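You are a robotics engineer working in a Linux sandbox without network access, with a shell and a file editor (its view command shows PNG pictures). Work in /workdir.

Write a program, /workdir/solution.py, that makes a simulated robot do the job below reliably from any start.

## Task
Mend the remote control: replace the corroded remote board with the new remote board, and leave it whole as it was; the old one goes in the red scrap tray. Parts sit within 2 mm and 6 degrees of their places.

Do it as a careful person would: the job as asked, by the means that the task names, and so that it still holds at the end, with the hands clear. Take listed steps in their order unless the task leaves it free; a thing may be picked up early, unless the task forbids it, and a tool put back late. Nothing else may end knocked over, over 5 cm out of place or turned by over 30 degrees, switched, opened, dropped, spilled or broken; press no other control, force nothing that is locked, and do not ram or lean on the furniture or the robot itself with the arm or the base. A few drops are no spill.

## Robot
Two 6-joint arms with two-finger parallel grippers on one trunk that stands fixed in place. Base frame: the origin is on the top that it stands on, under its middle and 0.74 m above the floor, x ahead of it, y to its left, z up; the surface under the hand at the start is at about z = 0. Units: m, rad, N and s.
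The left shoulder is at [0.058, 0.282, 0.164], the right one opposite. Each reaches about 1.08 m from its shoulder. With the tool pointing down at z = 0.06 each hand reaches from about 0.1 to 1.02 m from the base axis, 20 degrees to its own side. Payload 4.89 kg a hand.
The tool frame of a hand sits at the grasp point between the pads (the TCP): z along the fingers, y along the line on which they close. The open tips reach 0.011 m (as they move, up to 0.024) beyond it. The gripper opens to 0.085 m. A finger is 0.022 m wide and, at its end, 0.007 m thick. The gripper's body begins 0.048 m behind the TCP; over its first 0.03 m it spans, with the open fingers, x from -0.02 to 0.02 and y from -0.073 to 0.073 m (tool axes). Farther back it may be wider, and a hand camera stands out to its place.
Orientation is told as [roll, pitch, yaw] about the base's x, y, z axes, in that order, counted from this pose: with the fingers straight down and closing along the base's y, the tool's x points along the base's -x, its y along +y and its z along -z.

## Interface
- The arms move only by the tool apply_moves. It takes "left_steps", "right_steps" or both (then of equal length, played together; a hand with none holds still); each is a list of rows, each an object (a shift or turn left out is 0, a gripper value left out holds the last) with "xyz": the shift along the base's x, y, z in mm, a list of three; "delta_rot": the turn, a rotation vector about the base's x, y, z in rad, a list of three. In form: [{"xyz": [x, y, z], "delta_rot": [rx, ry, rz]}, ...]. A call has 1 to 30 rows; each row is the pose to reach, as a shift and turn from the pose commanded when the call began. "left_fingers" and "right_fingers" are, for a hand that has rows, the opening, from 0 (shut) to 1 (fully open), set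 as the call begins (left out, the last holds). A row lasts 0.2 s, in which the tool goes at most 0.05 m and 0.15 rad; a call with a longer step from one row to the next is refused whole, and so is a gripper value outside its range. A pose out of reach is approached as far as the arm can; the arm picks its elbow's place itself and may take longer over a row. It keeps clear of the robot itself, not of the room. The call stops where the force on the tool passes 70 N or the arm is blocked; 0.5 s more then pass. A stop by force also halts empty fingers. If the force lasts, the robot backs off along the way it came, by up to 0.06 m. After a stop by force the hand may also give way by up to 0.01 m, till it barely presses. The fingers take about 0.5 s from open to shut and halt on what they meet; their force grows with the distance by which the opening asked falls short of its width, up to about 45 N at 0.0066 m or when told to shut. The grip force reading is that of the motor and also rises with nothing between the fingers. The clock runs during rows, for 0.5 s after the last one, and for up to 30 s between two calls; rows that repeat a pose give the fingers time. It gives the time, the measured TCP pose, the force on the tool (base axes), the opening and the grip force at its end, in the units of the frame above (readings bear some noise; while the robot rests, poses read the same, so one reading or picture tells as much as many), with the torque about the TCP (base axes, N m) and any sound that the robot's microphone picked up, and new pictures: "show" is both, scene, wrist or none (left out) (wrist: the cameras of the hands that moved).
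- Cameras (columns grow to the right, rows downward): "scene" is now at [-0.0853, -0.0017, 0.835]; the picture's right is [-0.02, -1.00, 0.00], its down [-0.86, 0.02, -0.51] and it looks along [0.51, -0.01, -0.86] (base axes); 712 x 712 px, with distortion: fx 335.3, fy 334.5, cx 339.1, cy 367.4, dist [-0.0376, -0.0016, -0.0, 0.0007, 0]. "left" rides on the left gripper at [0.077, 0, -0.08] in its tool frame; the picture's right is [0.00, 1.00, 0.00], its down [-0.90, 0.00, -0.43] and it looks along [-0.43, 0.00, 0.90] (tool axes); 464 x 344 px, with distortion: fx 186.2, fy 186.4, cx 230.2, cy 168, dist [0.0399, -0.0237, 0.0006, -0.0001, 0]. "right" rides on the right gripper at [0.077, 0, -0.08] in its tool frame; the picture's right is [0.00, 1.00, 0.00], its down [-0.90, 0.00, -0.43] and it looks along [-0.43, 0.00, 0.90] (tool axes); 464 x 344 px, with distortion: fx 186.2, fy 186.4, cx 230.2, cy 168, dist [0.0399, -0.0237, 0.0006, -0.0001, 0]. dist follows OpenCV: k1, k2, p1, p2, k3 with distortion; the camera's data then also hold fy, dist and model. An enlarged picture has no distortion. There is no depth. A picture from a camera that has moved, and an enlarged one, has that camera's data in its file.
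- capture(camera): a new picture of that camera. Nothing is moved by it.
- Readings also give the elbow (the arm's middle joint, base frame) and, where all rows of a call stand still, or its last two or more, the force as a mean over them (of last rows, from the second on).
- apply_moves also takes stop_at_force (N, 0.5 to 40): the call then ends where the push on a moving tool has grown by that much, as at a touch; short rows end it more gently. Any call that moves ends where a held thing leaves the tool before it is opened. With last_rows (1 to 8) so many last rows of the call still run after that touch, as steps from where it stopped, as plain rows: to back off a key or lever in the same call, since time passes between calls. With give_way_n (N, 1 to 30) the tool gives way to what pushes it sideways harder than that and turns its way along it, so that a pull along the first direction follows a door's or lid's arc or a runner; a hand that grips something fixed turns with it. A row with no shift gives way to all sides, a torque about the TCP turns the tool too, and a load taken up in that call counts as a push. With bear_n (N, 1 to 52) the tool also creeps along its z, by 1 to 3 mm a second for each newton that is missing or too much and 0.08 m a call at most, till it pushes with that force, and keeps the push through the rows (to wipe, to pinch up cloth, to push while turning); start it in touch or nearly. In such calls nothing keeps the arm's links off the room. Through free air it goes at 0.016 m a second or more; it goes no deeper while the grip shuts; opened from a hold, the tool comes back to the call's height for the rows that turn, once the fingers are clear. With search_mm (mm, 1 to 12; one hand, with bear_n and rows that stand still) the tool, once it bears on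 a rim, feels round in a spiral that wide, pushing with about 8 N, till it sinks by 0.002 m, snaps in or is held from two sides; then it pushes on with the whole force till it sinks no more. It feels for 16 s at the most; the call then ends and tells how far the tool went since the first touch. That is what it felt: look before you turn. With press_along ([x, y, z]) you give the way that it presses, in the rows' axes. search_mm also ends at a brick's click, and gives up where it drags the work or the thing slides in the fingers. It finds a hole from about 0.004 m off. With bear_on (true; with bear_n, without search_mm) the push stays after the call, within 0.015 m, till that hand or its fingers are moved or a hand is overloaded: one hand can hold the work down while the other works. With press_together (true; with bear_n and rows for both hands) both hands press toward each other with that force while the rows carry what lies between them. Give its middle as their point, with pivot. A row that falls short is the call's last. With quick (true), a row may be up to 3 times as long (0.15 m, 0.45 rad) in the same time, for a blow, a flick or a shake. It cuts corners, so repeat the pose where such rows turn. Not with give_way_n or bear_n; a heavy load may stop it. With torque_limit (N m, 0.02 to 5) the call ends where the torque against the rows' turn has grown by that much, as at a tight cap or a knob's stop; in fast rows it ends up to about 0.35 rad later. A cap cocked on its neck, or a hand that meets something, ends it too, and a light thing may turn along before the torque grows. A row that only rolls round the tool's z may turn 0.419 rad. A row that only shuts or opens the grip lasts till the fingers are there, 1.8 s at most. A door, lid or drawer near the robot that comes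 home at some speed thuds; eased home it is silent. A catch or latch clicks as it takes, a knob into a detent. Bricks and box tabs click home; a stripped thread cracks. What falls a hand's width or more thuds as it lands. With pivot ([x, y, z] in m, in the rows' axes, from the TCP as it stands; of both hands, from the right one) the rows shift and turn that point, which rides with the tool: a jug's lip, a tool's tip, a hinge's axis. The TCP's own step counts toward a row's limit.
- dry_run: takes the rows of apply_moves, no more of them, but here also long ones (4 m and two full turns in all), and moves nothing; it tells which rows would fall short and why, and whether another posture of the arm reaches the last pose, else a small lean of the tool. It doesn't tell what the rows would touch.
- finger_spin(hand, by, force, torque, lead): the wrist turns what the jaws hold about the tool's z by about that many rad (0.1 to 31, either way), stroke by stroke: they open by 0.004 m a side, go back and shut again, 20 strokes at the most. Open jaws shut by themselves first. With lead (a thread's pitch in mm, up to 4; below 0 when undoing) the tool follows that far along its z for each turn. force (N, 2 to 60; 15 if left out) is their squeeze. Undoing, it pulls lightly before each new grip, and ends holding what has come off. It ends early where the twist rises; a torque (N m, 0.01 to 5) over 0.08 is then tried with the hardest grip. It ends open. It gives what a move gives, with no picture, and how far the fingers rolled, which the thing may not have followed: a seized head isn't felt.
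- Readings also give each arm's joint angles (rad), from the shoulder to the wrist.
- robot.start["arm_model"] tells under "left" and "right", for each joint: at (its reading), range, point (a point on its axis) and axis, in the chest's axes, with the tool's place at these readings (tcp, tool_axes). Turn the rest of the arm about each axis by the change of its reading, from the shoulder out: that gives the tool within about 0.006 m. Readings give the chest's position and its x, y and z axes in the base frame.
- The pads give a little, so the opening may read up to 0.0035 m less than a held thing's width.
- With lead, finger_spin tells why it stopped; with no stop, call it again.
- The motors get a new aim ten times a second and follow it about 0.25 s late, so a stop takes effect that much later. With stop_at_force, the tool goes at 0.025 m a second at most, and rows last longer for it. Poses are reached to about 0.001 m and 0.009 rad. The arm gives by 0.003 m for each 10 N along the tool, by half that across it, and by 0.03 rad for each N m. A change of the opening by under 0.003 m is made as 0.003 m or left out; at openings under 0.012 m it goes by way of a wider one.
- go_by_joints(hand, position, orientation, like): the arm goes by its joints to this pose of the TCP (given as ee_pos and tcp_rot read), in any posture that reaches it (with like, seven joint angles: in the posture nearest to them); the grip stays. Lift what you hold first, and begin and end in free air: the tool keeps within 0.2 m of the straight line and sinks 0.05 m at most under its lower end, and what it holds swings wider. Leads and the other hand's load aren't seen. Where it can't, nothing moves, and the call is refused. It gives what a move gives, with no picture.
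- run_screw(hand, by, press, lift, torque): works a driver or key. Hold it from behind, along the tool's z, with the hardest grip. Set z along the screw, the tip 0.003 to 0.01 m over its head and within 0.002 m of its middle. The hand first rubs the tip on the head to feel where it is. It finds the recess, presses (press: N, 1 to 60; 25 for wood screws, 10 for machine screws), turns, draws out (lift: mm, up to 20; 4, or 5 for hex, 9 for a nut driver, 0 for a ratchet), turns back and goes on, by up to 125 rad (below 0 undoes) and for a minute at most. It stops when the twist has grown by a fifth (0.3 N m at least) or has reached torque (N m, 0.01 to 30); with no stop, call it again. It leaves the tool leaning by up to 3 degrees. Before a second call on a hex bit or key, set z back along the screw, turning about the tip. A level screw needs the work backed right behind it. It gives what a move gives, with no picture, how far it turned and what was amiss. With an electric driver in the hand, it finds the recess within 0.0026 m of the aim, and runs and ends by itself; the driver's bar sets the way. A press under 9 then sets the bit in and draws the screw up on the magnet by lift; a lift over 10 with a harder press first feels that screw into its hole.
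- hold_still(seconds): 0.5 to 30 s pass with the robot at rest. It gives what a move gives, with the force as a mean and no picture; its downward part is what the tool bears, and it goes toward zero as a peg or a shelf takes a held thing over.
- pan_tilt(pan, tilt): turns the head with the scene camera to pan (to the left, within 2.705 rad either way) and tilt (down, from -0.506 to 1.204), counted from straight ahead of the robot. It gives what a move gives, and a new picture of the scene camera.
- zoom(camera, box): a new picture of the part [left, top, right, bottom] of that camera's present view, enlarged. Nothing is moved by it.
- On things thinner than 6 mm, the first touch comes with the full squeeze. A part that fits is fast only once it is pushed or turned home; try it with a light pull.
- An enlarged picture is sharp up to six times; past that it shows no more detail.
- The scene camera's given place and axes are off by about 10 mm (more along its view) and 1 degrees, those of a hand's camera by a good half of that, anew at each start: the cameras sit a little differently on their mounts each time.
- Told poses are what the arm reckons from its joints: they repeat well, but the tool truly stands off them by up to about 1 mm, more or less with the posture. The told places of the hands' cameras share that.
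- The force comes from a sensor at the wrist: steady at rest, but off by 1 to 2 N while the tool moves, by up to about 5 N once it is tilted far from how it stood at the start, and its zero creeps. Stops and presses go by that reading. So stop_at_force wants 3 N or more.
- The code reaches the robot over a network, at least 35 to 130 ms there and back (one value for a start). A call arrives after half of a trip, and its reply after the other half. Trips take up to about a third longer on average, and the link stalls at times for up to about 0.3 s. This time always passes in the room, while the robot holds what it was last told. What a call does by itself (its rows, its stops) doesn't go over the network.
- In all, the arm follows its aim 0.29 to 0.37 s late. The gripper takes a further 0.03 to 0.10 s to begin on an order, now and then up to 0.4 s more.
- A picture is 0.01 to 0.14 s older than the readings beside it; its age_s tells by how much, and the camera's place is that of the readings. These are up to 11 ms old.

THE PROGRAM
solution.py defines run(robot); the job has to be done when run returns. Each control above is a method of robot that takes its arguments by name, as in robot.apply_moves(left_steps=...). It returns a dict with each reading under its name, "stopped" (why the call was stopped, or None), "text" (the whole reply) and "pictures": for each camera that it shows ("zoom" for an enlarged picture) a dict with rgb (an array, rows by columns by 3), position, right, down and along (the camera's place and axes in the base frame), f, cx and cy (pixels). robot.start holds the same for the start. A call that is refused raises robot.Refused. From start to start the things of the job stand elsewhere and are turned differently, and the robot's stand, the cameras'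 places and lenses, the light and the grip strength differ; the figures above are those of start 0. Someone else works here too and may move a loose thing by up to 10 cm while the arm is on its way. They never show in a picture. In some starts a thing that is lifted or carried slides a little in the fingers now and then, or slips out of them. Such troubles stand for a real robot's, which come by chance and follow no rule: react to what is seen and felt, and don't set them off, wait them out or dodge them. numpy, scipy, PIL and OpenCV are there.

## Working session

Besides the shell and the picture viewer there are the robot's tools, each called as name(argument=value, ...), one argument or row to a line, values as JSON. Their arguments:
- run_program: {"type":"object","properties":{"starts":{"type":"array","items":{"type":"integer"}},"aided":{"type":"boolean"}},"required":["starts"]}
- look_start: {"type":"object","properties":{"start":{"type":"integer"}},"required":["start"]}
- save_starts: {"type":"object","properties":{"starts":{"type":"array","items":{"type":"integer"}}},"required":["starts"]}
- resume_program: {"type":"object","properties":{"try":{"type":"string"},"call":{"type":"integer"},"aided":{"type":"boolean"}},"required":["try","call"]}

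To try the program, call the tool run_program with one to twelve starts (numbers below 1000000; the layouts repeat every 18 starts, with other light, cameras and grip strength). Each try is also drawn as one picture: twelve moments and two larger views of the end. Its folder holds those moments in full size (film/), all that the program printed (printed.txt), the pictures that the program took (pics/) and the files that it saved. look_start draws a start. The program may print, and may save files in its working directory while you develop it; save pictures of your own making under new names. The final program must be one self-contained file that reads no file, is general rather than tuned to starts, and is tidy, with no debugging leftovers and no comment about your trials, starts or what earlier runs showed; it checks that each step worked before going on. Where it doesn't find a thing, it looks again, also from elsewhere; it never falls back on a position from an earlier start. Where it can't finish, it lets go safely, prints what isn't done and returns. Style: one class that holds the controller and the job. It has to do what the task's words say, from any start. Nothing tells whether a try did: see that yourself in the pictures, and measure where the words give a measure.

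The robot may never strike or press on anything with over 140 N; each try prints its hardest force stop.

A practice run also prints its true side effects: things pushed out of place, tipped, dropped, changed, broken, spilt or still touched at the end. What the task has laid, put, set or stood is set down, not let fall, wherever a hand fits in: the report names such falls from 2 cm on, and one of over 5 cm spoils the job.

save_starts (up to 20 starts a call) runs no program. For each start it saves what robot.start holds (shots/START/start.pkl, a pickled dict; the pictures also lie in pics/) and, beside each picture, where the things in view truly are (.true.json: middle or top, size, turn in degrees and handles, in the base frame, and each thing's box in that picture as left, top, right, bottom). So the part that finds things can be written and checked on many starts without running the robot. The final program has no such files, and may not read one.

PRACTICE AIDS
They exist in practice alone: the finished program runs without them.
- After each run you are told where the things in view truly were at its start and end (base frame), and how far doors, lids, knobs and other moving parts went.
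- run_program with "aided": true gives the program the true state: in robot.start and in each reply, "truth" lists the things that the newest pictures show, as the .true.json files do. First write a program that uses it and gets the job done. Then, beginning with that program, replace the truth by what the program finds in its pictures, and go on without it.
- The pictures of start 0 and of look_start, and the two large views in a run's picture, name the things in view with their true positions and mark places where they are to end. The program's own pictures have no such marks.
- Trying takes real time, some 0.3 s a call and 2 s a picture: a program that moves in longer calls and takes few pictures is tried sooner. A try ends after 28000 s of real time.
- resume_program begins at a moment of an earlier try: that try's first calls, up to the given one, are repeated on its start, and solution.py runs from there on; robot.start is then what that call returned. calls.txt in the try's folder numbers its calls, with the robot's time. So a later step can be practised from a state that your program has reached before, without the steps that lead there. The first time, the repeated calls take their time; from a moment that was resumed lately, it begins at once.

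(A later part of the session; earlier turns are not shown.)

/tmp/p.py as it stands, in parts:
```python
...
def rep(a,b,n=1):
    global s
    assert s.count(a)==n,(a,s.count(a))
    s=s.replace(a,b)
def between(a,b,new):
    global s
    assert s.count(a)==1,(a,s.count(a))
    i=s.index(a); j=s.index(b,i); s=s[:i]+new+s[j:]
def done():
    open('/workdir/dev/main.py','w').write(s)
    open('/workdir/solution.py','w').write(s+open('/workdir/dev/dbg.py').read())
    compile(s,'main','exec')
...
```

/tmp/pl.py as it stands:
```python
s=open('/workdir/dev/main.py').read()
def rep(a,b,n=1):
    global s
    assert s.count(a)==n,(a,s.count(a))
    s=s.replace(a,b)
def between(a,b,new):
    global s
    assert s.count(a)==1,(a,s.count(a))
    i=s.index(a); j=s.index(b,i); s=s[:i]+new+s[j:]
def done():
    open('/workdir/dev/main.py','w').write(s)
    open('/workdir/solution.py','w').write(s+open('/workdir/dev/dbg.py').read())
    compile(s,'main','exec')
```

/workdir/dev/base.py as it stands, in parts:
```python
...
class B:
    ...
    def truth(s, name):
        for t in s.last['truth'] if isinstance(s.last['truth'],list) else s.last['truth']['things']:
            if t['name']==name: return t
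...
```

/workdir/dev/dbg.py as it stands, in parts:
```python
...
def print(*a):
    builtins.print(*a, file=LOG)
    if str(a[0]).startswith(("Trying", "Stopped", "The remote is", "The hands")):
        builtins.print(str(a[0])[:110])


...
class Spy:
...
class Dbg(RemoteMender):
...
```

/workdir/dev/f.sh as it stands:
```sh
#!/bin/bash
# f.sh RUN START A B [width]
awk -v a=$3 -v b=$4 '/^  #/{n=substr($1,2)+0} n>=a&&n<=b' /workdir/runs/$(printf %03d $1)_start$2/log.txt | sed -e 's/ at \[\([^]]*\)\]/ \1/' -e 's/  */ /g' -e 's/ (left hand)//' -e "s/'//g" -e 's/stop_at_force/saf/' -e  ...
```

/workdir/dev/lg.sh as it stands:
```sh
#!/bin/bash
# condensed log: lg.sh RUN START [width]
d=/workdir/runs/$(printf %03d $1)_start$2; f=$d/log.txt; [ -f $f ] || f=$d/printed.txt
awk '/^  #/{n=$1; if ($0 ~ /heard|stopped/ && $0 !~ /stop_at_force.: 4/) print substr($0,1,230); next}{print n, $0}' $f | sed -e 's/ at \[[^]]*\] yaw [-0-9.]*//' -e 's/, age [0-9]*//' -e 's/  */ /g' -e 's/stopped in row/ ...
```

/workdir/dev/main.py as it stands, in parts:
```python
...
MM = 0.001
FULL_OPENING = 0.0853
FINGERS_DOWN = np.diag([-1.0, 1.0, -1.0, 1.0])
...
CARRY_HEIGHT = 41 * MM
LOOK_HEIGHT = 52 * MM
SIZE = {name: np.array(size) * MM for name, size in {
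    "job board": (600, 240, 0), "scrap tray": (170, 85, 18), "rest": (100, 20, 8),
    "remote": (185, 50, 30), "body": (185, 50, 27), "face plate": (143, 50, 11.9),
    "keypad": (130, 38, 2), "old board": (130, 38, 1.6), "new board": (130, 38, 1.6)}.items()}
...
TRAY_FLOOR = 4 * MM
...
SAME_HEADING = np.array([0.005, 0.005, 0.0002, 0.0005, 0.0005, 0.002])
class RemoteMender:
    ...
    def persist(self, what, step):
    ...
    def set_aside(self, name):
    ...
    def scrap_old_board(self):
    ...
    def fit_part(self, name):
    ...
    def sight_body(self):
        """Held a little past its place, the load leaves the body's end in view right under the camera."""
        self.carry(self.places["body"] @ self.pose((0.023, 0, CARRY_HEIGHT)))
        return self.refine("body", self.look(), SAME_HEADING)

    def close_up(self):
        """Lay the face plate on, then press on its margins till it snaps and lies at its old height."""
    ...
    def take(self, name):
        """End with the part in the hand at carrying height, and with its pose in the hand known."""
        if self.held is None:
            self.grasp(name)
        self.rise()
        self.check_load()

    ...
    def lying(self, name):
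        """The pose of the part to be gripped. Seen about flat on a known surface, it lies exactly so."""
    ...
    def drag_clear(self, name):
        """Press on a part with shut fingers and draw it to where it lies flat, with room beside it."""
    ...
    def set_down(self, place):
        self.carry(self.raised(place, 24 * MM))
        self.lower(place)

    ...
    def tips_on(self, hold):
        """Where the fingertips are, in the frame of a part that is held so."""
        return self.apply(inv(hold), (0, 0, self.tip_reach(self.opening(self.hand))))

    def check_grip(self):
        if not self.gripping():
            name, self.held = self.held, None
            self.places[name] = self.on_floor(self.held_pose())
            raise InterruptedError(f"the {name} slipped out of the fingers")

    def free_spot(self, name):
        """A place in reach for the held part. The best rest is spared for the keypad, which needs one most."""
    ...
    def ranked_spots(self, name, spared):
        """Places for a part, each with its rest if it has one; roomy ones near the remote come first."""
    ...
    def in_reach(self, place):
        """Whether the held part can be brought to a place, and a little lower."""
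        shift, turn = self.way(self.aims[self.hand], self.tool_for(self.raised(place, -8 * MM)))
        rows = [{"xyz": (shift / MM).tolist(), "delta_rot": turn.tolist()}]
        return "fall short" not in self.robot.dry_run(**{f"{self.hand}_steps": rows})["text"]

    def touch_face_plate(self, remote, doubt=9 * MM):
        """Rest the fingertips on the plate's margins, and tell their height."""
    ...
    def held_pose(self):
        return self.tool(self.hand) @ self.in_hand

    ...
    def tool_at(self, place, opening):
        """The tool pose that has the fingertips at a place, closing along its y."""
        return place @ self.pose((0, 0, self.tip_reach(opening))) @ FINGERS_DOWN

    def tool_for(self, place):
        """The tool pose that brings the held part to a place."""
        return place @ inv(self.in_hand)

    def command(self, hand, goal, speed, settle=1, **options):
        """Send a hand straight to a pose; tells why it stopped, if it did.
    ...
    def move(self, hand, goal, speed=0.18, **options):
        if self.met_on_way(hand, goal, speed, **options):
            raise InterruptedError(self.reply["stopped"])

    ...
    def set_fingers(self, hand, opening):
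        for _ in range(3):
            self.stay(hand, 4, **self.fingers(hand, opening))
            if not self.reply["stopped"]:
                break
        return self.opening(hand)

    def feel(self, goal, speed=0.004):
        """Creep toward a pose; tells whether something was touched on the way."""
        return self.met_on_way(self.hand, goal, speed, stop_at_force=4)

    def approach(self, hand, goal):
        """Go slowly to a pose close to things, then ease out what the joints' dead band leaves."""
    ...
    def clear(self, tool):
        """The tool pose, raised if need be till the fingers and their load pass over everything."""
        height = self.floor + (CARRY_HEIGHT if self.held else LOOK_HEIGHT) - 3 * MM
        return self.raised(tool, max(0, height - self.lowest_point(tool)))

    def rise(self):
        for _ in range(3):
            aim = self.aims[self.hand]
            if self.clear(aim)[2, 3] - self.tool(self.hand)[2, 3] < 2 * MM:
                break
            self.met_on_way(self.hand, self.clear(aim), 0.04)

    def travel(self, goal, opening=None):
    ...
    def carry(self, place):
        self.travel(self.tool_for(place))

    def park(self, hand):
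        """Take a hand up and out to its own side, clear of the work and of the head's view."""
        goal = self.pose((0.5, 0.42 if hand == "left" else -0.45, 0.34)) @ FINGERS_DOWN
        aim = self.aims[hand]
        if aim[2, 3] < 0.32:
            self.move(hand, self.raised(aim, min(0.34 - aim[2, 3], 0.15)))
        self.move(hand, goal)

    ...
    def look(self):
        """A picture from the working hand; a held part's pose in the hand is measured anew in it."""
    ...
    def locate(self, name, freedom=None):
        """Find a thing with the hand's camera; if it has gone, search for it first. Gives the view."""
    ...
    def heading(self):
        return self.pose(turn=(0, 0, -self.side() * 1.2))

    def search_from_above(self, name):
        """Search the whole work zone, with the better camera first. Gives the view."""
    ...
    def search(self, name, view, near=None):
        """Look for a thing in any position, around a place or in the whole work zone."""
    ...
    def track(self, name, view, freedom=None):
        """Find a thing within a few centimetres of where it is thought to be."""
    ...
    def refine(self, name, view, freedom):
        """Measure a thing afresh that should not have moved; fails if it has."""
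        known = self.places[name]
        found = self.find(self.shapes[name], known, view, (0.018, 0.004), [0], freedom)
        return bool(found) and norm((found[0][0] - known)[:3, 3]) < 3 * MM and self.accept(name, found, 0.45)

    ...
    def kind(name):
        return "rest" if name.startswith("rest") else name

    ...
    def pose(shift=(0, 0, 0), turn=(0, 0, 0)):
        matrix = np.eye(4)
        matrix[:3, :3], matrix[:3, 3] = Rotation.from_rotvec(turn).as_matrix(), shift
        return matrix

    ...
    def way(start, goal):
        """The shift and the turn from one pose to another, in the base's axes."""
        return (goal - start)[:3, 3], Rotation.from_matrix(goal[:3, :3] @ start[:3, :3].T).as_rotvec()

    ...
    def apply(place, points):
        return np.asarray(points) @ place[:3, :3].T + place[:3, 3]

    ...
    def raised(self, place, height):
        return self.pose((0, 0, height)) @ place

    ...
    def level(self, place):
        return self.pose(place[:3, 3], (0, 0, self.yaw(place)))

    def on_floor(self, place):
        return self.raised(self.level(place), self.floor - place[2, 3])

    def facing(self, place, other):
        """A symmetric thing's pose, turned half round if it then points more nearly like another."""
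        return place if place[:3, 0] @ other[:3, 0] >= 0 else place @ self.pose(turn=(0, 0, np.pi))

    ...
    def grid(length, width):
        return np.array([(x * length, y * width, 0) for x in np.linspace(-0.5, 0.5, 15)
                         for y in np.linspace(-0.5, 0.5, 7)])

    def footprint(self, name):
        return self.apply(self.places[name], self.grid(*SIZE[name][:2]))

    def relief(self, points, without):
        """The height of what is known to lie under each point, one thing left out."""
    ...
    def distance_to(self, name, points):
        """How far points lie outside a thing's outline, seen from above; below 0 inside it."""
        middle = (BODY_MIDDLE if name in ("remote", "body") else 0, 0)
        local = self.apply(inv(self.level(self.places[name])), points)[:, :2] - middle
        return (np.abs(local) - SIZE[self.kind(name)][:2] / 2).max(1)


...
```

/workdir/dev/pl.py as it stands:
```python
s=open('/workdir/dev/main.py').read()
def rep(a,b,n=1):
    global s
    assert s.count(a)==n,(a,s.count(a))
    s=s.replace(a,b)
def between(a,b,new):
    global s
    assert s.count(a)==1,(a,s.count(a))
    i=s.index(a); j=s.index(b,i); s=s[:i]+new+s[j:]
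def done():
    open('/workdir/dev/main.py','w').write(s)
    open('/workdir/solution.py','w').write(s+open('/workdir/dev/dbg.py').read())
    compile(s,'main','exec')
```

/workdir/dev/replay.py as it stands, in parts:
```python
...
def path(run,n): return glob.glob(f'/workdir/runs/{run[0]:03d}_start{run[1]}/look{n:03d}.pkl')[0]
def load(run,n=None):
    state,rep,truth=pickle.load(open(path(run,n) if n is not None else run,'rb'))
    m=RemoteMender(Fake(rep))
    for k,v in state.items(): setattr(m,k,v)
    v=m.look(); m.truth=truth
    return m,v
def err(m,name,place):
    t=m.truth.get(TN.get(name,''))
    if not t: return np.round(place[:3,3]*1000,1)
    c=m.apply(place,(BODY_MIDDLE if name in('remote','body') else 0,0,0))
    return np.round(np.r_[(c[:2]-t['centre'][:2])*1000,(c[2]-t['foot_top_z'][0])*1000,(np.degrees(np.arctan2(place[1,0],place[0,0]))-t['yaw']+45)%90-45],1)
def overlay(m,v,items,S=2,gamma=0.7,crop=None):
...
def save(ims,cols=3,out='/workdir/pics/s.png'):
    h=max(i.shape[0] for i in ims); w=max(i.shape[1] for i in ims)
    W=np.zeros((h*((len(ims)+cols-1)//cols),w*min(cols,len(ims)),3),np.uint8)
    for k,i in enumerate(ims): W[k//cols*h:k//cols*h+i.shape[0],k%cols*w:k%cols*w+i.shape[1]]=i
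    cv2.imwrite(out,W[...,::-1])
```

```bash
cd /workdir; for s in 22 27 29; do echo == $s; dev/lg.sh 49 $s 190 | sed -n '/put the old/,$p' | head -22; done; for s in 36 12 26 31 20 32 39 33 35; do echo $s $(grep "HOLD.*old board" runs/049_start$s/log.txt | sed 's/\].*/]/; s/  */ /g'); done
```

```text
== 22
#136 ===== put the old board in the scrap tray
#140 ACCEPT [0.88, 0.31, 0.27] old board tilt 1.0 | ERR xy [-0. 0.1] z -0.8 yaw -0.3 (tilt 0)
#140 REJECT [0.0, 0.0, 0.0] scrap tray tilt 0.0 | ERR xy [-25.6 -32.7] z 0.0 yaw -4.5 (tilt 0)
#144 ACCEPT [0.88, 0.36, 0.31] old board tilt 0.8 | ERR xy [-0.1 0.1] z -1.0 yaw -0.3 (tilt 0)
#153 ACCEPT [0.87, 0.28, 0.27] old board tilt 0.9 | ERR xy [-0.3 -0. ] z -0.9 yaw -0.2 (tilt 0)
#161 HOLD [ 18.3 0.3 19. 2.9 -15.7 4.6] old board tilt 0.8 | ERR xy [-0.4 0.3] z -1.0 yaw -0.2 (tilt 0)
#164 HOLD [17.3 -1.3 19.8 15.1 4.1 6.8] old board tilt 1.6 | ERR xy [ 1.2 -1.9] z -0.3 yaw -0.5 (tilt 1)
#164 REJECT [0.49, 0.41, 0.32] scrap tray tilt 0.0 | ERR xy [ 8.2 -1.8] z 0.0 yaw 0.3 (tilt 0)
#164 REJECT [0.32, 0.28, 0.24, 0.23] scrap tray tilt 0.5 | ERR xy [ 1.9 -2.4] z 0.3 yaw -0.0 (tilt 0)
#166 HOLD [17.3 -1.6 19.3 15.3 7.3 6.6] old board tilt 0.2 | ERR xy [ 0.5 -1.3] z 0.3 yaw -0.2 (tilt 1)
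#166 REJECT [0.58, 0.3, 0.25] scrap tray tilt 0.0 | ERR xy [ 8.5 -1.3] z 0.1 yaw -0.5 (tilt 0)
#166 REJECT [0.3, 0.24, 0.14, 0.1] scrap tray tilt 0.3 | ERR xy [ 9.9 -1. ] z 0.5 yaw -0.2 (tilt 0)
#170 REJECT [0.5, 0.35, 0.25, 0.21] scrap tray tilt 0.3 | ERR xy [ -6.2 -18.1] z -6.6 yaw 0.7 (tilt 0)
#174 REJECT [0.45, 0.35, 0.19, 0.17] scrap tray tilt 0.4 | ERR xy [-13.3 -17.8] z -0.4 yaw -0.5 (tilt 0)
#179 REJECT [0.54, 0.37, 0.31, 0.25] scrap tray tilt 1.1 | ERR xy [ -6.2 -16.9] z -11.0 yaw -1.1 (tilt 0)
#179 Stopped: cannot find the scrap tray.
#179 Not done: put the old board in the scrap tray; fit the new board; fit the keypad; snap the face plate on
== 27
#131 ===== put the old board in the scrap tray
#135 ACCEPT [0.81, 0.26, 0.26] old board tilt 0.7 | ERR xy [-0.2 -0.4] z -0.1 yaw 0.3 (tilt 0)
#135 REJECT [0.33, 0.33, 0.08] scrap tray tilt 0.0 | ERR xy [-0. -2.] z 0.4 yaw -0.5 (tilt 0)
#139 ACCEPT [0.8, 0.26, 0.26] old board tilt 0.6 | ERR xy [-0.3 -0.2] z -0.3 yaw 0.2 (tilt 0)
#145 ACCEPT [0.81, 0.27, 0.26] old board tilt 0.7 | ERR xy [-0.3 -0.4] z -0.4 yaw 0.3 (tilt 0)
#153 HOLD [ 17.8 0. 19.2 5.5 -10.5 -8.4] old board tilt 0.5 | ERR xy [-0.3 -0.4] z 0.0 yaw 0.7 (tilt 0)
#157 HOLD [ 20.4 0.8 20.8 -23.3 55.4 -4.9] old board tilt 4.1 | ERR xy [-1.6 0.6] z -0.8 yaw 0.2 (tilt 1)
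#157 REJECT [0.24, 0.24, 0.24] scrap tray tilt 0.0 | ERR xy [-17.6 0.5] z 0.5 yaw 0.6 (tilt 0)
#157 REJECT [0.33, 0.24, 0.24, 0.24] scrap tray tilt 0.2 | ERR xy [5.3 0.2] z 1.0 yaw 0.3 (tilt 0)
#160 HOLD [ 20.3 0.7 19. -12.6 16.8 -5.6] old board tilt 2.2 | ERR xy [-1.1 0.3] z 3.5 yaw 0.1 (tilt 3)
#160 REJECT [0.33, 0.25, 0.25] scrap tray tilt 0.0 | ERR xy [6. 1.3] z 0.3 yaw 0.4 (tilt 0)
#160 REJECT [0.26, 0.25, 0.25, 0.25] scrap tray tilt 0.2 | ERR xy [-37.6 -40.3] z 3.6 yaw 0.1 (tilt 0)
#164 REJECT [0.51, 0.36, 0.35, 0.3] scrap tray tilt 0.1 | ERR xy [-0.9 7.7] z 2.5 yaw 1.4 (tilt 0)
#168 REJECT [0.42, 0.38, 0.34, 0.33] scrap tray tilt 0.0 | ERR xy [ -38.2 -165.5] z 0.5 yaw -25.1 (tilt 0)
#173 ACCEPT [0.95, 0.37, 0.33, 0.33] scrap tray tilt 0.3 | ERR xy [1.7 8.6] z -3.2 yaw 1.3 (tilt 0)
#177 HOLD [20.4 0.7 19.3 -5.2 8.8 -4.5] old board tilt 0.7 | ERR xy [-1.8 0.9] z 1.2 yaw 0.3 (tilt 1)
#177 REJECT [0.24, 0.24, 0.24] scrap tray tilt 0.0 | ERR xy [-14.9 0. ] z 0.4 yaw 0.5 (tilt 0)
#177 REJECT [0.28, 0.24, 0.24, 0.24] scrap tray tilt 0.1 | ERR xy [44.8 0.4] z 0.5 yaw 0.3 (tilt 0)
#181 REJECT [0.52, 0.35, 0.35, 0.35] scrap tray tilt 0.2 | ERR xy [-1.2 7.6] z 3.4 yaw 1.3 (tilt 0)
 #182 317s l n22 [0.3448, -0.0069, 0.0682] [-0.005, -0.005, -1.564] F[0.0, 0.5, -0.4] w0.034 g0.1 [' 10 (left hand): the held thing left the tool; the comma']
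#183 Trying again to put the old board in the scrap tray: the old board slipped out of the fingers.
#187 REJECT [0.08, 0.05, 0.05, 0.08] old board tilt 0.1 | ERR xy [-46. -71.3] z 7.1 yaw 23.7 (tilt 0)
== 29
#135 ===== put the old board in the scrap tray
#139 ACCEPT [0.9, 0.31, 0.27] old board tilt 1.2 | ERR xy [0.5 1.2] z -0.9 yaw 0.3 (tilt 0)
#139 REJECT [0.0, 0.0, 0.0] scrap tray tilt 0.0 | ERR xy [-27.4 -30.8] z -0.0 yaw -4.5 (tilt 0)
#143 ACCEPT [0.9, 0.31, 0.27] old board tilt 1.2 | ERR xy [0.5 1.2] z -0.8 yaw 0.4 (tilt 0)
#150 ACCEPT [0.89, 0.31, 0.27] old board tilt 1.2 | ERR xy [0.3 1.6] z -0.7 yaw 0.3 (tilt 0)
#154 HOLD [ 17.7 0. 19.8 5.2 -20.1 8.3] old board tilt 1.3 | ERR xy [-0.4 0.7] z -1.4 yaw 0.1 (tilt 0)
 #155 262s l n23 [0.3842, 0.1225, 0.0691] [0.007, 0.021, 0.003] F[-0.4, -0.3, -0.1] w0.0336 g0.0 [' 23 (left hand): the held thing left the tool; the comma']
#156 Trying again to put the old board in the scrap tray: the old board slipped out of the fingers.
#160 ACCEPT [0.88, 0.31, 0.27] old board tilt 1.0 | ERR xy [ 0.8 -0.4] z -1.6 yaw -0.2 (tilt 0)
#160 ACCEPT [0.67, 0.58, 0.24] scrap tray tilt 0.0 | ERR xy [ 7.5 -0. ] z -0.0 yaw 0.5 (tilt 0)
#164 ACCEPT [0.88, 0.31, 0.27] old board tilt 0.8 | ERR xy [ 0.9 -0.3] z -1.6 yaw -0.2 (tilt 0)
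#169 ACCEPT [0.87, 0.3, 0.26] old board tilt 1.3 | ERR xy [0.5 0. ] z -1.2 yaw -0.2 (tilt 0)
#174 HOLD [ 17.8 0.4 24.1 2.3 -13.5 -4.6] old board tilt 0.8 | ERR xy [-0. 0.4] z -1.6 yaw 0.2 (tilt 0)
#176 HOLD [ 17.6 0.3 24. 1.4 -16.3 -2.7] old board tilt 0.3 | ERR xy [0.6 0.3] z 0.4 yaw 0.4 (tilt 1)
#176 ACCEPT [0.79, 0.25, 0.24] scrap tray tilt 0.0 | ERR xy [ 8.1 -0. ] z -0.1 yaw 1.0 (tilt 0)
#179 HOLD [ 18.2 0.3 23.8 5.3 -12.4 -0.5] old board tilt 0.3 | ERR xy [-0.7 -0.1] z 0.9 yaw -0.2 (tilt 1)
#189 ACCEPT [0.77, 0.3, 0.26, 0.77] old board tilt 0.9 | ERR xy [1.1 0.5] z -1.2 yaw 0.1 (tilt 0)
#189 ACCEPT [1.0, 0.45, 0.23] scrap tray tilt 0.0 | ERR xy [1.4 0.3] z -0.0 yaw 0.5 (tilt 0)
#189 ===== fit the new board
#193 ACCEPT [0.98, 0.5, 0.22] body tilt 0.0 | ERR xy [0. 1.1] z -0.0 yaw 0.2 (tilt 0)
#197 ACCEPT [1.0, 0.3, 0.29] new board tilt 1.2 | ERR xy [0.4 0.6] z -0.9 yaw 0.2 (tilt 0)
#202 ACCEPT [1.0, 0.3, 0.29] new board tilt 1.3 | ERR xy [0.4 0.7] z -0.7 yaw 0.1 (tilt 0)
36 HOLD [ 18.4 -0.5 19.8 0.8 -14.5 -8.2] HOLD [ 18.2 -0.2 20.2 1.8 -18. -9.2] NOHOLD [ 18.2 -0.2 20.2 1.8 -18. -9.2] HOLD [ 18.6 0. 20.1 5.7 -20.1 -7.3] HOLD [ 18.6 -0.1 20.4 2.8 -12.9 -7.1]
12 HOLD [17.9 0.5 19.9 8. -9.7 0.4] HOLD [17.9 1.1 20.3 6.8 6.8 -1.4] HOLD [17.6 1.6 20.8 23.2 18.2 1.9]
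26 HOLD [17.5 -0. 19.5 2.4 -3.8 1. ] HOLD [16.2 0.4 19.6 -1.3 11.4 -0.1] HOLD [16. 0.2 19.2 5. 8.4 1.1]
31 HOLD [18. -0.1 20.3 2. -6.8 -6.3] HOLD [18.6 0.7 20.6 -5.7 2.2 -4.7] HOLD [19.2 0.5 20.1 2.6 6.3 -3.3]
20 HOLD [ 18.4 -0.1 19.6 3.8 -11.8 -2.1] HOLD [18.9 0.4 19.8 4.7 -0.7 1.5] HOLD [19.2 0.9 19.4 3.9 10.8 2.9]
32 HOLD [ 17.6 -0.4 20. 1.4 -11.8 -1.6] HOLD [ 15.6 -0.5 21.1 -34.6 40.1 -3.9] NOHOLD [ 15.6 -0.5 21.1 -34.6 40.1 -3.9]
39 HOLD [ 17.2 0.2 21.6 3.9 -33. 0.3] HOLD [ 17.8 -1.6 22.8 2.6 -76. -1.8] HOLD [ 32.7 -1.2 25.2 39. -28.2 -4.1]
33 HOLD [17.9 -0.1 19.4 -0.6 -5.4 0.3] HOLD [19.5 -1.4 19.6 -3.9 -5.6 5.1] HOLD [ 19.9 -1.5 20.7 2.2 -53.4 -1.1]
35 HOLD [ 18.4 0. 20. 0.2 -22.6 -3.7] HOLD [ 19.3 1.6 18.2 0.4 -75. -0.1] NOHOLD [ 19.3 1.6 18.2 0.4 -75. -0.1] HOLD [ 19. 1.9 20. -2.1 -23.3 -2.5]
```

```bash
cd /workdir; dev/f.sh 49 27 183 216 150; dev/lg.sh 49 27 150 | sed -n '/put the old/,$p' | grep "old board tilt" | tail -8; grep "old board at" runs/049_start27/log.txt | tail -14 | sed 's/.*at \[/[/' | cut -c1-50
```

```text
 #183 318s l n1 [0.3446 -0.0068 0.0681] [-0.005 -0.009 -1.564] F[0.1 0.9 -0.1] w0.034 g0.0 
Trying again to put the old board in the scrap tray: the old board slipped out of the fingers.
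 #184 319s l n3 [0.3448 -0.0066 0.0801] [-0.005 -0.01 -1.564] F[0.1 -0.3 -0.2] w0.034 g0.0 
 #185 320s l n2 [0.3454 -0.0067 0.0802] [-0.003 -0.002 -1.562] F[0.2 0.0 -0.3] w0.0851 g0.0 {left_fingers: 1.0} 
 #186 322s l n4 [0.3456 -0.0067 0.0702] [-0.003 -0.002 -1.562] F[0.3 0.2 0.2] w0.0851 g0.2 {saf: 7} 
 #187 322s l n1 [0.3456 -0.0067 0.0703] [-0.003 -0.002 -1.562] F[0.3 0.2 0.2] w0.0851 g0.0 {show: wrist} 
 REJECT [0.08 0.05 0.05 0.08] old board 324. -1.3 14.1 yaw -93.3 tilt 0.1 | ERR xy [-46. -71.3] z 7.1 yaw 23.7 (tilt 0)
 ACCEPT [0.84 0.36 0.26 0.22] old board 369.7 70.5 6.6 yaw -116.3 tilt 0.5 | ERR xy [-0.3 0.5] z -0.4 yaw 0.7 (tilt 0)
 #188 326s l n3 [0.3457 -0.0067 0.0799] [-0.003 -0.002 -1.562] F[0.0 -0.3 -0.7] w0.0851 g0.0 
 #189 328s l n5 [0.3606 0.0523 0.0901] [0.003 0.0 -2.03] F[-0.3 -0.6 0.0] w0.0851 g0.1 {left_fingers: 1.0} 
 #190 329s l n1 [0.3605 0.0523 0.09] [0.003 0.0 -2.03] F[-0.1 -0.5 -0.2] w0.0851 g0.0 {show: wrist} 
 ACCEPT [0.67 0.26 0.23 0.67] old board 369.5 69.6 5.9 yaw -116.2 tilt 0.5 | ERR xy [-0.5 -0.4] z -1.1 yaw 0.8 (tilt 0)
 REJECT [0.58 0.15 0.12] scrap tray 356.3 206.2 7.4 yaw 0.3 tilt 0.0 | ERR xy [ 0.3 -1.8] z 0.4 yaw 0.3 (tilt 0)
 #191 331s l n2 [0.3608 0.0521 0.0802] [0.003 0.0 -2.03] F[-0.1 -0.4 -0.1] w0.0851 g0.0 {left_fingers: 1.0} 
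 #192 333s l n4 [0.3603 0.0513 0.0701] [0.003 0.0 -2.03] F[0.2 0.2 0.0] w0.0851 g0.1 {saf: 7} 
 #193 334s l n1 [0.3603 0.0513 0.0701] [0.003 0.0 -2.03] F[0.1 0.2 -0.3] w0.0851 g0.1 {show: wrist} 
 ACCEPT [0.72 0.27 0.24 0.72] old board 369.5 69.5 6.3 yaw -116.2 tilt 0.7 | ERR xy [-0.5 -0.5] z -0.7 yaw 0.8 (tilt 0)
 #194 336s l n3 [0.3603 0.0514 0.0799] [0.003 0.0 -2.03] F[0.1 -0.1 -1.0] w0.0851 g0.1 
 #195 338s l n2 [0.37 0.0698 0.0796] [-0.004 -0.003 -2.03] F[-0.5 -0.2 -0.4] w0.0 g26.9 {left_fingers: 0.0} 
 #196 340s l n8 [0.3696 0.0696 0.0483] [-0.004 -0.003 -2.03] F[0.4 0.0 -0.2] w0.0 g26.3 {saf: 7} 
 #197 345s l n30 [0.3697 0.0696 0.0328] [-0.004 -0.003 -2.03] F[-0.1 0.0 0.3] w0.0 g26.1 {saf: 4} [row 22: F
 #198 348s l n10 [0.3895 0.069 0.0328] [-0.004 -0.003 -2.028] F[-1.7 -0.2 2.7] w0.0 g25.8 {bear_n: 4} 
 #199 350s l n7 [0.3894 0.0697 0.0787] [-0.004 -0.003 -2.03] F[0.0 -0.2 -1.0] w0.0 g26.8 
Trying again to put the old board in the scrap tray: the old board had to be drawn clear first.
 #200 351s l n2 [0.3804 0.0518 0.0786] [0.003 0.002 -2.03] F[0.2 0.7 -0.8] w0.0851 g0.0 {left_fingers: 1.0} 
 #201 352s l n3 [0.3815 0.0517 0.0705] [-0.005 -0.002 -2.021] F[0.1 -0.1 0.0] w0.0851 g0.0 {saf: 7} 
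 #202 353s l n1 [0.3815 0.0517 0.0706] [-0.005 -0.002 -2.021] F[0.5 0.3 0.0] w0.0851 g0.1 {show: wrist} 
 ACCEPT [0.82 0.27 0.26] old board 369.9 69.7 6.2 yaw -116.5 tilt 0.3 | ERR xy [-0.1 -0.3] z -0.8 yaw 0.5 (tilt 0)
 REJECT [0.25 0.25 0.25] scrap tray 352.5 206.6 7.4 yaw 0.3 tilt 0.0 | ERR xy [-3.5 -1.4] z 0.4 yaw 0.3 (tilt 0)
 #203 354s l n3 [0.3812 0.0518 0.0808] [-0.003 -0.002 -2.021] F[0.1 0.0 -0.6] w0.0851 g0.2 
 #204 355s l n2 [0.362 0.0519 0.0809] [-0.003 -0.001 -2.03] F[0.4 -0.2 -0.3] w0.0851 g0.2 {left_fingers: 1.0} 
 #205 357s l n4 [0.3614 0.0518 0.0703] [-0.005 -0.001 -2.03] F[-0.1 0.6 0.1] w0.0851 g0.0 {saf: 7} 
 #206 358s l n1 [0.3615 0.0518 0.0704] [-0.005 -0.001 -2.03] F[0.1 0.7 0.2] w0.0851 g0.0 {show: wrist} 
 ACCEPT [0.74 0.27 0.24 0.74] old board 370.2 69.4 6.2 yaw -116.2 tilt 0.3 | ERR xy [ 0.2 -0.6] z -0.8 yaw 0.8 (tilt 0)
 #207 361s l n3 [0.3615 0.0517 0.0804] [-0.005 -0.001 -2.03] F[0.4 0.1 -1.0] w0.0851 g0.1 
 #208 362s l n2 [0.3708 0.0697 0.0804] [-0.005 -0.004 -2.019] F[-0.2 -0.3 -0.9] w0.0 g28.9 {left_fingers: 0.0} 
 #209 364s l n8 [0.3703 0.0694 0.0491] [-0.005 -0.004 -2.021] F[-0.3 0.3 -0.1] w0.0 g28.9 {saf: 7} 
 #210 370s l n30 [0.3707 0.0695 0.0329] [0.0 0.0 -2.028] F[0.2 0.2 0.4] w0.0 g26.0 {saf: 4} [row 24: F
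 #211 372s l n10 [0.3904 0.0687 0.0327] [0.0 0.0 -2.028] F[-1.5 0.4 2.1] w0.0 g26.1 {bear_n: 4} 
 #212 374s l n7 [0.3907 0.0693 0.0784] [0.0 0.0 -2.028] F[-0.2 -0.3 -0.9] w0.0 g28.9 
Trying again to put the old board in the scrap tray: the old board had to be drawn clear first.
 #213 375s l n2 [0.381 0.0513 0.0805] [0.0 0.004 -2.028] F[0.0 0.7 -0.5] w0.0851 g0.2 {left_fingers: 1.0} 
 #214 377s l n4 [0.3811 0.0511 0.0699] [0.0 0.002 -2.028] F[-0.4 0.5 -0.4] w0.0851 g0.1 {saf: 7} 
 #215 378s l n1 [0.3812 0.0511 0.0699] [0.0 0.002 -2.028] F[-0.5 0.4 -0.7] w0.0851 g0.1 {show: wrist} 
 ACCEPT [0.82 0.3 0.26] old board 370.5 69.5 6.1 yaw -116.4 tilt 0.4 | ERR xy [-0.5 -0.5] z -0.9 yaw -0.4 (tilt 0)
 REJECT [0.25 0.25 0.24] scrap tray 332.9 206.3 7.4 yaw 0.2 tilt 0.0 | ERR xy [-23.1 -1.7] z 0.4 yaw 0.2 (tilt 0)
 #216 379s l n3 [0.3812 0.0521 0.0799] [0.0 0.002 -2.028] F[-0.1 -0.4 -1.0] w0.0851 g0.1 
#311 ACCEPT [0.75, 0.28, 0.25, 0.75] old board tilt 0.4 | ERR xy [-0.1 -0.9] z -0.8 yaw -0.1 (tilt 0)
#321 ACCEPT [0.82, 0.27, 0.26] old board tilt 0.4 | ERR xy [-0.3 -0.8] z -1.0 yaw -0.3 (tilt 0)
#325 ACCEPT [0.73, 0.24, 0.24, 0.73] old board tilt 0.4 | ERR xy [-0.2 -0.8] z -1.1 yaw -0.0 (tilt 0)
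#334 ACCEPT [0.82, 0.27, 0.26] old board tilt 0.5 | ERR xy [-0.6 -0.7] z -0.9 yaw -0.3 (tilt 0)
#338 ACCEPT [0.74, 0.25, 0.25, 0.74] old board tilt 0.4 | ERR xy [-0.2 -0.6] z -0.8 yaw -0.0 (tilt 0)
#347 ACCEPT [0.82, 0.27, 0.26] old board tilt 0.4 | ERR xy [-0.1 -0.9] z -1.2 yaw -0.3 (tilt 0)
#351 ACCEPT [0.74, 0.24, 0.24, 0.74] old board tilt 0.3 | ERR xy [ 0.2 -0.8] z -0.9 yaw 0.0 (tilt 0)
#360 ACCEPT [0.86, 0.3, 0.25] old board tilt 0.5 | ERR xy [ 0.1 -0.8] z -0.6 yaw -0.1 (tilt 0)
[372.6  69.3   6.1] yaw -116.0 tilt 0.4 | ERR xy [
[372.9  69.4   6.2] yaw -116.4 tilt 0.3 | ERR xy [
[373.3  69.2   6.2] yaw -116.1 tilt 0.3 | ERR xy [
[373.6  69.2   6. ] yaw -116.2 tilt 0.5 | ERR xy [
[373.7  69.3   6.1] yaw -116.0 tilt 0.4 | ERR xy [
[374.   69.2   6. ] yaw -116.3 tilt 0.4 | ERR xy [
[373.9  69.1   6.2] yaw -116.1 tilt 0.4 | ERR xy [
[374.7  69.2   6. ] yaw -116.3 tilt 0.4 | ERR xy [
[374.8  69.2   5.9] yaw -116.0 tilt 0.4 | ERR xy [
[375.4  69.3   6.1] yaw -116.3 tilt 0.5 | ERR xy [
[375.8  69.4   6.2] yaw -116.0 tilt 0.4 | ERR xy [
[375.9  69.1   5.8] yaw -116.3 tilt 0.4 | ERR xy [
[376.2  69.2   6.1] yaw -116.0 tilt 0.3 | ERR xy [
[376.1  69.2   6.4] yaw -116.1 tilt 0.5 | ERR xy [
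```

```bash
cd /workdir; ls runs/049_start33/look1[3-6]* | tr '\n' ' '; cat > /tmp/a.py <<'EOF'
import sys; sys.path.insert(0,'/workdir/dev')
from replay import *
ims=[]
for st,n in ((22,164),(22,166),(27,157),(27,160),(29,176),(29,179)):
    m,v=load((49,st),n)
    t=m.truth["scrap tray"]; p=m.places["scrap tray"].copy(); print(err(m,"scrap tray",p)); p[:2,3]=t["centre"][:2]
    ims.append(overlay(m,v,[("scrap tray",p)],S=1))
save(ims)
EOF
python /tmp/a.py
```

```text
runs/049_start33/look131.pkl runs/049_start33/look135.pkl runs/049_start33/look143.pkl runs/049_start33/look147.pkl runs/049_start33/look151.pkl runs/049_start33/look154.pkl runs/049_start33/look161.pkl runs/049_start33/look165.pkl runs/049_start33/look169.pkl [ 2.9 -1.3  0.3 -0.2]
[ 2.9 -1.3  0.3 -0.2]
[-3.2 -0.6  2.9  0.3]
[-3.2 -0.6  2.9  0.3]
[ 7.5 -0.  -0.   0.5]
[ 8.1 -0.  -0.1  1. ]
```

View /workdir/pics/s.png

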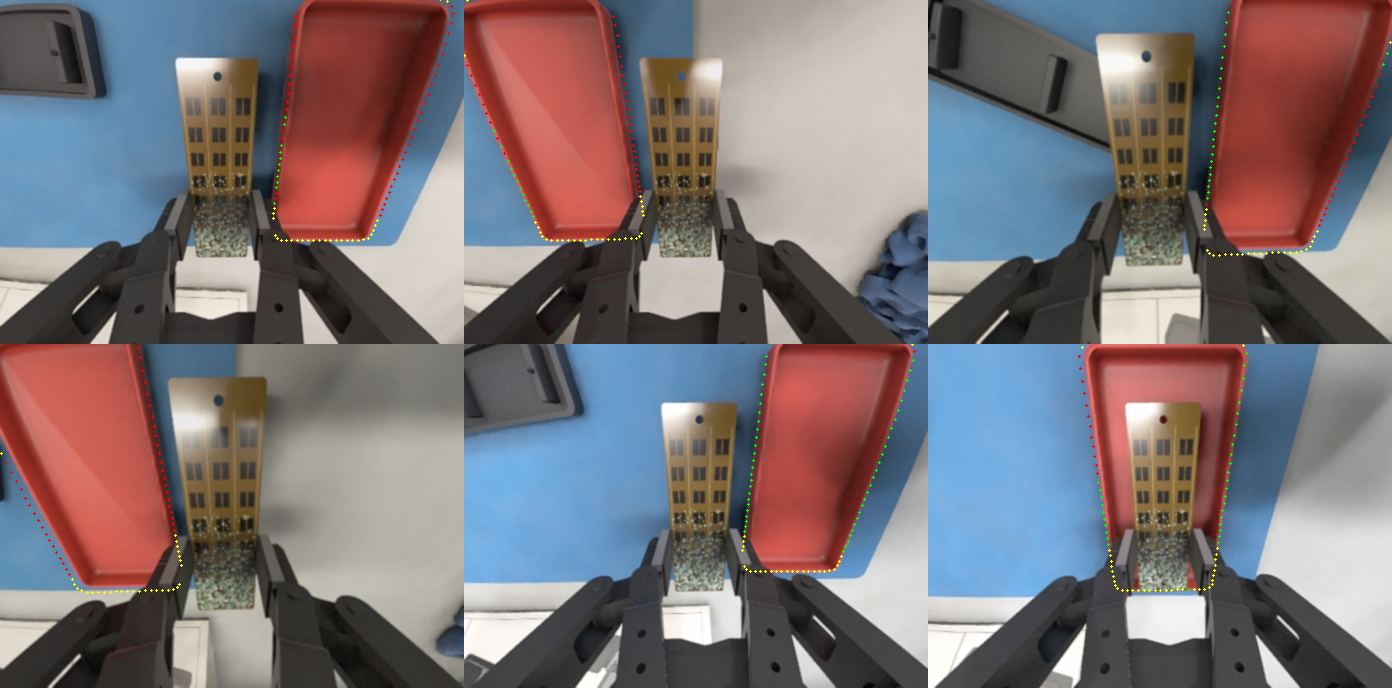

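```bash
cd /workdir; cat dev/pl.py - > /tmp/p.py <<'EOF'
rep("# The old board is held off its middle, which keeps the arm clear of the trunk at the tray.\n","")
rep('"old board": (38, -4, 1.5, 34, 18)','"old board": (38, -4, 1.5, 34, 0)')
# rests measured with the empty hand
rep('''            self.places[f"rest {index}"] = self.on_floor(place)
''','''            self.places[f"rest {index}"] = self.on_floor(place)
            if index:
                self.locate(f"rest {index}")
''')
between("    def scrap_old_board(self):","    def fit_part(",'''    def scrap_old_board(self):
        if self.held is None and self.in_tray():
            return
        self.take("old board")
        self.sight("scrap tray", 0)
        self.set_down(self.first_in_reach(
            [self.places["scrap tray"] @ self.pose((x * MM, 0, TRAY_FLOOR)) for x in (0, 6, -6, 12, -12)]))
        if not self.in_tray():
            raise InterruptedError("the old board does not lie inside the tray")

    def in_tray(self):
        self.locate("scrap tray")
        self.locate("old board")
        outline = self.footprint("old board")
        return (self.distance_to("scrap tray", outline).max() < -2 * MM
                and outline[:, 2].max() < self.floor + TRAY_FLOOR + 5 * MM)

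''')
rep('''        if not self.sight_body():
            self.locate("body")
            self.sight_body()
''','''        self.sight("body", 23 * MM)
''')
between("    def sight_body(self):","    def close_up(",'''    def sight(self, name, past):
        """Measure a thing afresh with the load over it, so far past it that its end shows."""
        for _ in range(2):
            self.carry(self.places[name] @ self.pose((past, 0, CARRY_HEIGHT)))
            if self.refine(name, self.look(), SAME_HEADING):
                return
            self.locate(name)

''')
between("    def free_spot(self","    def ranked_spots(",'''    def free_spot(self, name):
        """A place for the held part. The best rest is spared for the keypad, which needs one most."""
        spared = None if name == "keypad" else self.ranked_spots("keypad", None)[0][1]
        return self.first_in_reach([place for place, _ in self.ranked_spots(name, spared)[:40]])

''')
between("    def in_reach(self","    def touch_face_plate(",'''    def first_in_reach(self, places):
        """The first of some places to which the arm can bring the held part."""
        for place in places:
            shift, turn = self.way(self.aims[self.hand], self.tool_for(self.raised(place, -3 * MM)))
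            rows = [{"xyz": (shift / MM).tolist(), "delta_rot": turn.tolist()}]
            if "fall short" not in self.robot.dry_run(**{f"{self.hand}_steps": rows})["text"]:
                return place
        return places[0]

''')
between("    def travel(self","    def carry(",'''    def travel(self, goal, opening=FULL_OPENING):
        """Go to a pose over the top of everything; with a load slowly, the more so if it hangs low."""
        self.rise()
        above = self.clear(goal)
        if self.held:
            self.move(self.hand, above, 0.04 if self.tips_on(self.in_hand)[2] > self.grip.tips + 3 * MM else 0.1)
        else:
            self.move(self.hand, above, **self.fingers(self.hand, opening))
        if above[2, 3] > goal[2, 3] + MM:
            self.move(self.hand, goal, 0.025, stop_at_force=7)

''')
between("    def locate(self","    def heading(",'''    def locate(self, name, freedom=None):
        """Find a thing with the hand's camera; if it has gone, search for it first. Gives the view."""
        for attempt in range(5):
            stand = np.array([0.02, 0, LOOK_HEIGHT + 0.02 * (not self.calibrated)])
            if self.held:
                stand = np.array([0, (SIZE[self.kind(name)][1] / 2 + 0.042) * (-1) ** attempt, CARRY_HEIGHT])
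            stand[2] += 0.02 * attempt
            self.travel(self.tool_at(self.on_floor(self.places[name]) @ self.pose(stand), FULL_OPENING))
            view = self.look()
            if self.track(name, view, freedom):
                return view
            if not self.search(name, view, self.places[name]) and attempt >= bool(self.held):
                self.search_from_above(name)
        raise RuntimeError(f"cannot find the {name}")

''')
rep('''        sources = [self.head_overviews] if self.held else [self.head_overviews, self.hand_overviews]
''','''        sources = [self.head_overviews, self.hand_overviews]
''')
rep("self.travel(self.pose((0.3, y, 0.32)) @ FINGERS_DOWN, FULL_OPENING)","self.travel(self.pose((0.3, y, 0.32)) @ FINGERS_DOWN)")
rep('''        if self.held is None:
            self.park(self.hand)
        for pan, aside in ((0.0, -0.2), (0.25, 0.2), (-0.25, 0.0)):
            if self.held:
                self.carry(self.places["job board"] @ self.pose((aside, 0, CARRY_HEIGHT)))
''','''        self.park(self.hand)
        for pan in (0.0, 0.25, -0.25):
''')
between("    def drag_clear(","    def set_down(",'''    def push_clear(self, name):
        """Push a part by an edge to where it lies flat, with room beside it."""
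        place, outline = self.lying(name), self.footprint(name)
        length, width, height = SIZE[name]
        needed = np.vstack([self.apply(self.level(place), self.grid(*size))
                            for size in ((length + 8 * MM, width + 8 * MM), (0.04, width + 0.036))])
        pushes = []
        for quarter in range(4):
            deep, broad = (width, length) if quarter % 2 else (length, width)
            edge = place @ self.pose(turn=(0, 0, quarter * np.pi / 2)) @ self.pose((-deep / 2, 0, height))
            start = self.level(edge) @ self.pose((-15 * MM, 0, 0))
            fingers = self.apply(start, self.grid(0.024, 0.4 * broad + 0.02))
            ground = self.relief(fingers, name).max()
            cost = 2.0 * (ground > edge[2, 3] - 0.5 * MM)
            for far in np.arange(0.01, 0.15, 0.01):
                shift = far * start[:3, 0]
                cost += np.mean(self.relief(fingers + shift, name) > ground + MM)
                cost += np.mean(self.relief(outline + shift, name) > outline[:, 2] + 3 * MM)
                heights = self.relief(needed + shift, name)
                uneven = np.mean(np.abs(heights - np.median(heights)) > MM)
                pushes.append((cost + uneven + 0.2 * far + (far < 0.015), self.raised(start, ground - start[2, 3]),
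                               0.4 * broad, shift))
        _, start, opening, shift = min(pushes, key=lambda push: push[0])
        tool = self.tool_at(self.facing(start, self.heading()), opening)
        self.travel(self.raised(tool, 16 * MM), opening)
        self.approach(self.hand, self.raised(tool, 3 * MM))
        self.feel(self.raised(tool, -4 * MM))
        self.places[name] = self.pose(shift) @ place
        self.command(self.hand, self.pose(shift + 4 * MM * start[:3, 0]) @ self.aims[self.hand], 0.02, stop_at_force=8)
        self.command(self.hand, self.pose(-3 * MM * start[:3, 0]) @ self.aims[self.hand], 0.02)
        self.rise()

''')
rep('''            self.drag_clear(name)
            raise InterruptedError(f"the {name} had to be drawn clear first")''','''            self.push_clear(name)
            raise InterruptedError(f"the {name} had to be pushed clear first")''')
done()
EOF
python /tmp/p.py; grep -n "self.travel(" dev/main.py; cat dev/mk.py
```

```text
309:        self.travel(self.raised(over, 11 * MM), opening=grip.width + FINGER_ROOM)
384:        self.travel(self.raised(tool, 16 * MM), opening)
468:        self.travel(self.raised(top, doubt + 7 * MM), opening=opening)
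612:        self.travel(self.tool_for(place))
631:            self.travel(self.tool_at(place, FULL_OPENING))
721:            self.travel(self.tool_at(self.on_floor(self.places[name]) @ self.pose(stand), FULL_OPENING))
743:            self.travel(self.pose((0.3, y, 0.32)) @ FINGERS_DOWN)
"""mk.py RUN START N body.py : solution.py = main + dbg + state of look N + def go(m) from body.py"""
import sys,pickle,base64
run,start,n,body=sys.argv[1:5]
state,_,_=pickle.load(open(f'/workdir/runs/{int(run):03d}_start{start}/look{int(n):03d}.pkl','rb'))
s=open('/workdir/dev/main.py').read()+open('/workdir/dev/dbg.py').read()+open(body).read()
s+=f'''
def run(robot):
    import pickle,base64
    m=Dbg(Spy(robot))
    for k,v in pickle.loads(base64.b64decode({base64.b64encode(pickle.dumps(state))!r})).items(): setattr(m,k,v)
    m.closed=False
    go(m)
'''
open('/workdir/solution.py','w').write(s)
```

```bash
cd /workdir; cat dev/pl.py - > /tmp/p.py <<'EOF'
between("            stand = np.array([0.02, 0, LOOK_HEIGHT","            view = self.look()\n            if self.track(name, view, freedom)",'''            place = self.raised(self.on_floor(self.places[name]), 0.02 * (attempt + (not self.calibrated)))
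            if self.held:
                beside = (SIZE[self.kind(name)][1] / 2 + 0.042) * (-1) ** attempt
                self.carry(place @ self.pose((0, beside, CARRY_HEIGHT)))
            else:
                self.travel(self.tool_at(place @ self.pose((0.02, 0, LOOK_HEIGHT)), FULL_OPENING))
''')
done()
EOF
python /tmp/p.py; cat > dev/droptest.py <<'EOF'

def run(robot):
    m = Dbg(Spy(robot))
    seed = int(robot.start["pictures"]["scene"]["rgb"].sum()) % 100000
    rng = np.random.default_rng(seed + SEED)
    name = PART[seed % len(PART)]
    try:
        m.persist("find", m.survey)
        m.persist("calibrate", m.calibrate)
        m.persist("map", m.map_surroundings)
        m.persist("plate", lambda: m.set_aside("face plate"))
        if name != "face plate":
            m.persist("OUT", m.take_keypad_out)
        m.persist("take", lambda: m.take(name))
        for k in range(5):
            what = rng.choice(["body", "body", "rest 0", "rest 1", "rest 2", "scrap tray"])
            half = SIZE[m.kind(what)][1] / 2
            place = m.on_floor(m.places[what])
            toward = np.sign(m.apply(inv(place), m.places["job board"][:3, 3])[1])
            place = place @ m.pose((rng.uniform(-.04, .04), toward * (half + rng.uniform(-.002, .03)), CARRY_HEIGHT), (0, 0, rng.normal() * 0.25))
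            try:
                m.carry(m.facing(place, m.held_pose()))
                m.set_fingers(m.hand, m.grip.width + 0.006)
                m.check_grip()
            except InterruptedError:
                pass
            n0 = m.robot.n
            builtins.print(f"drop {name} by {what} #{n0}", end=" ")
            m.persist("take", lambda: m.take(name))
            builtins.print("ok", m.robot.n - n0)
    except RuntimeError as e:
        print("Stopped " + str(e))
EOF
(cat dev/main.py dev/dbg.py; echo 'SEED=0; PART=["old board","keypad","old board","face plate"]'; cat dev/droptest.py) | sed 's/builtins.print(str(a\[0\])\[:110\])/builtins.print("[" + str(a[0]).split(":")[-1][-42:] + "]", end=" ")/' > solution.py
```

```text
(no output)
```

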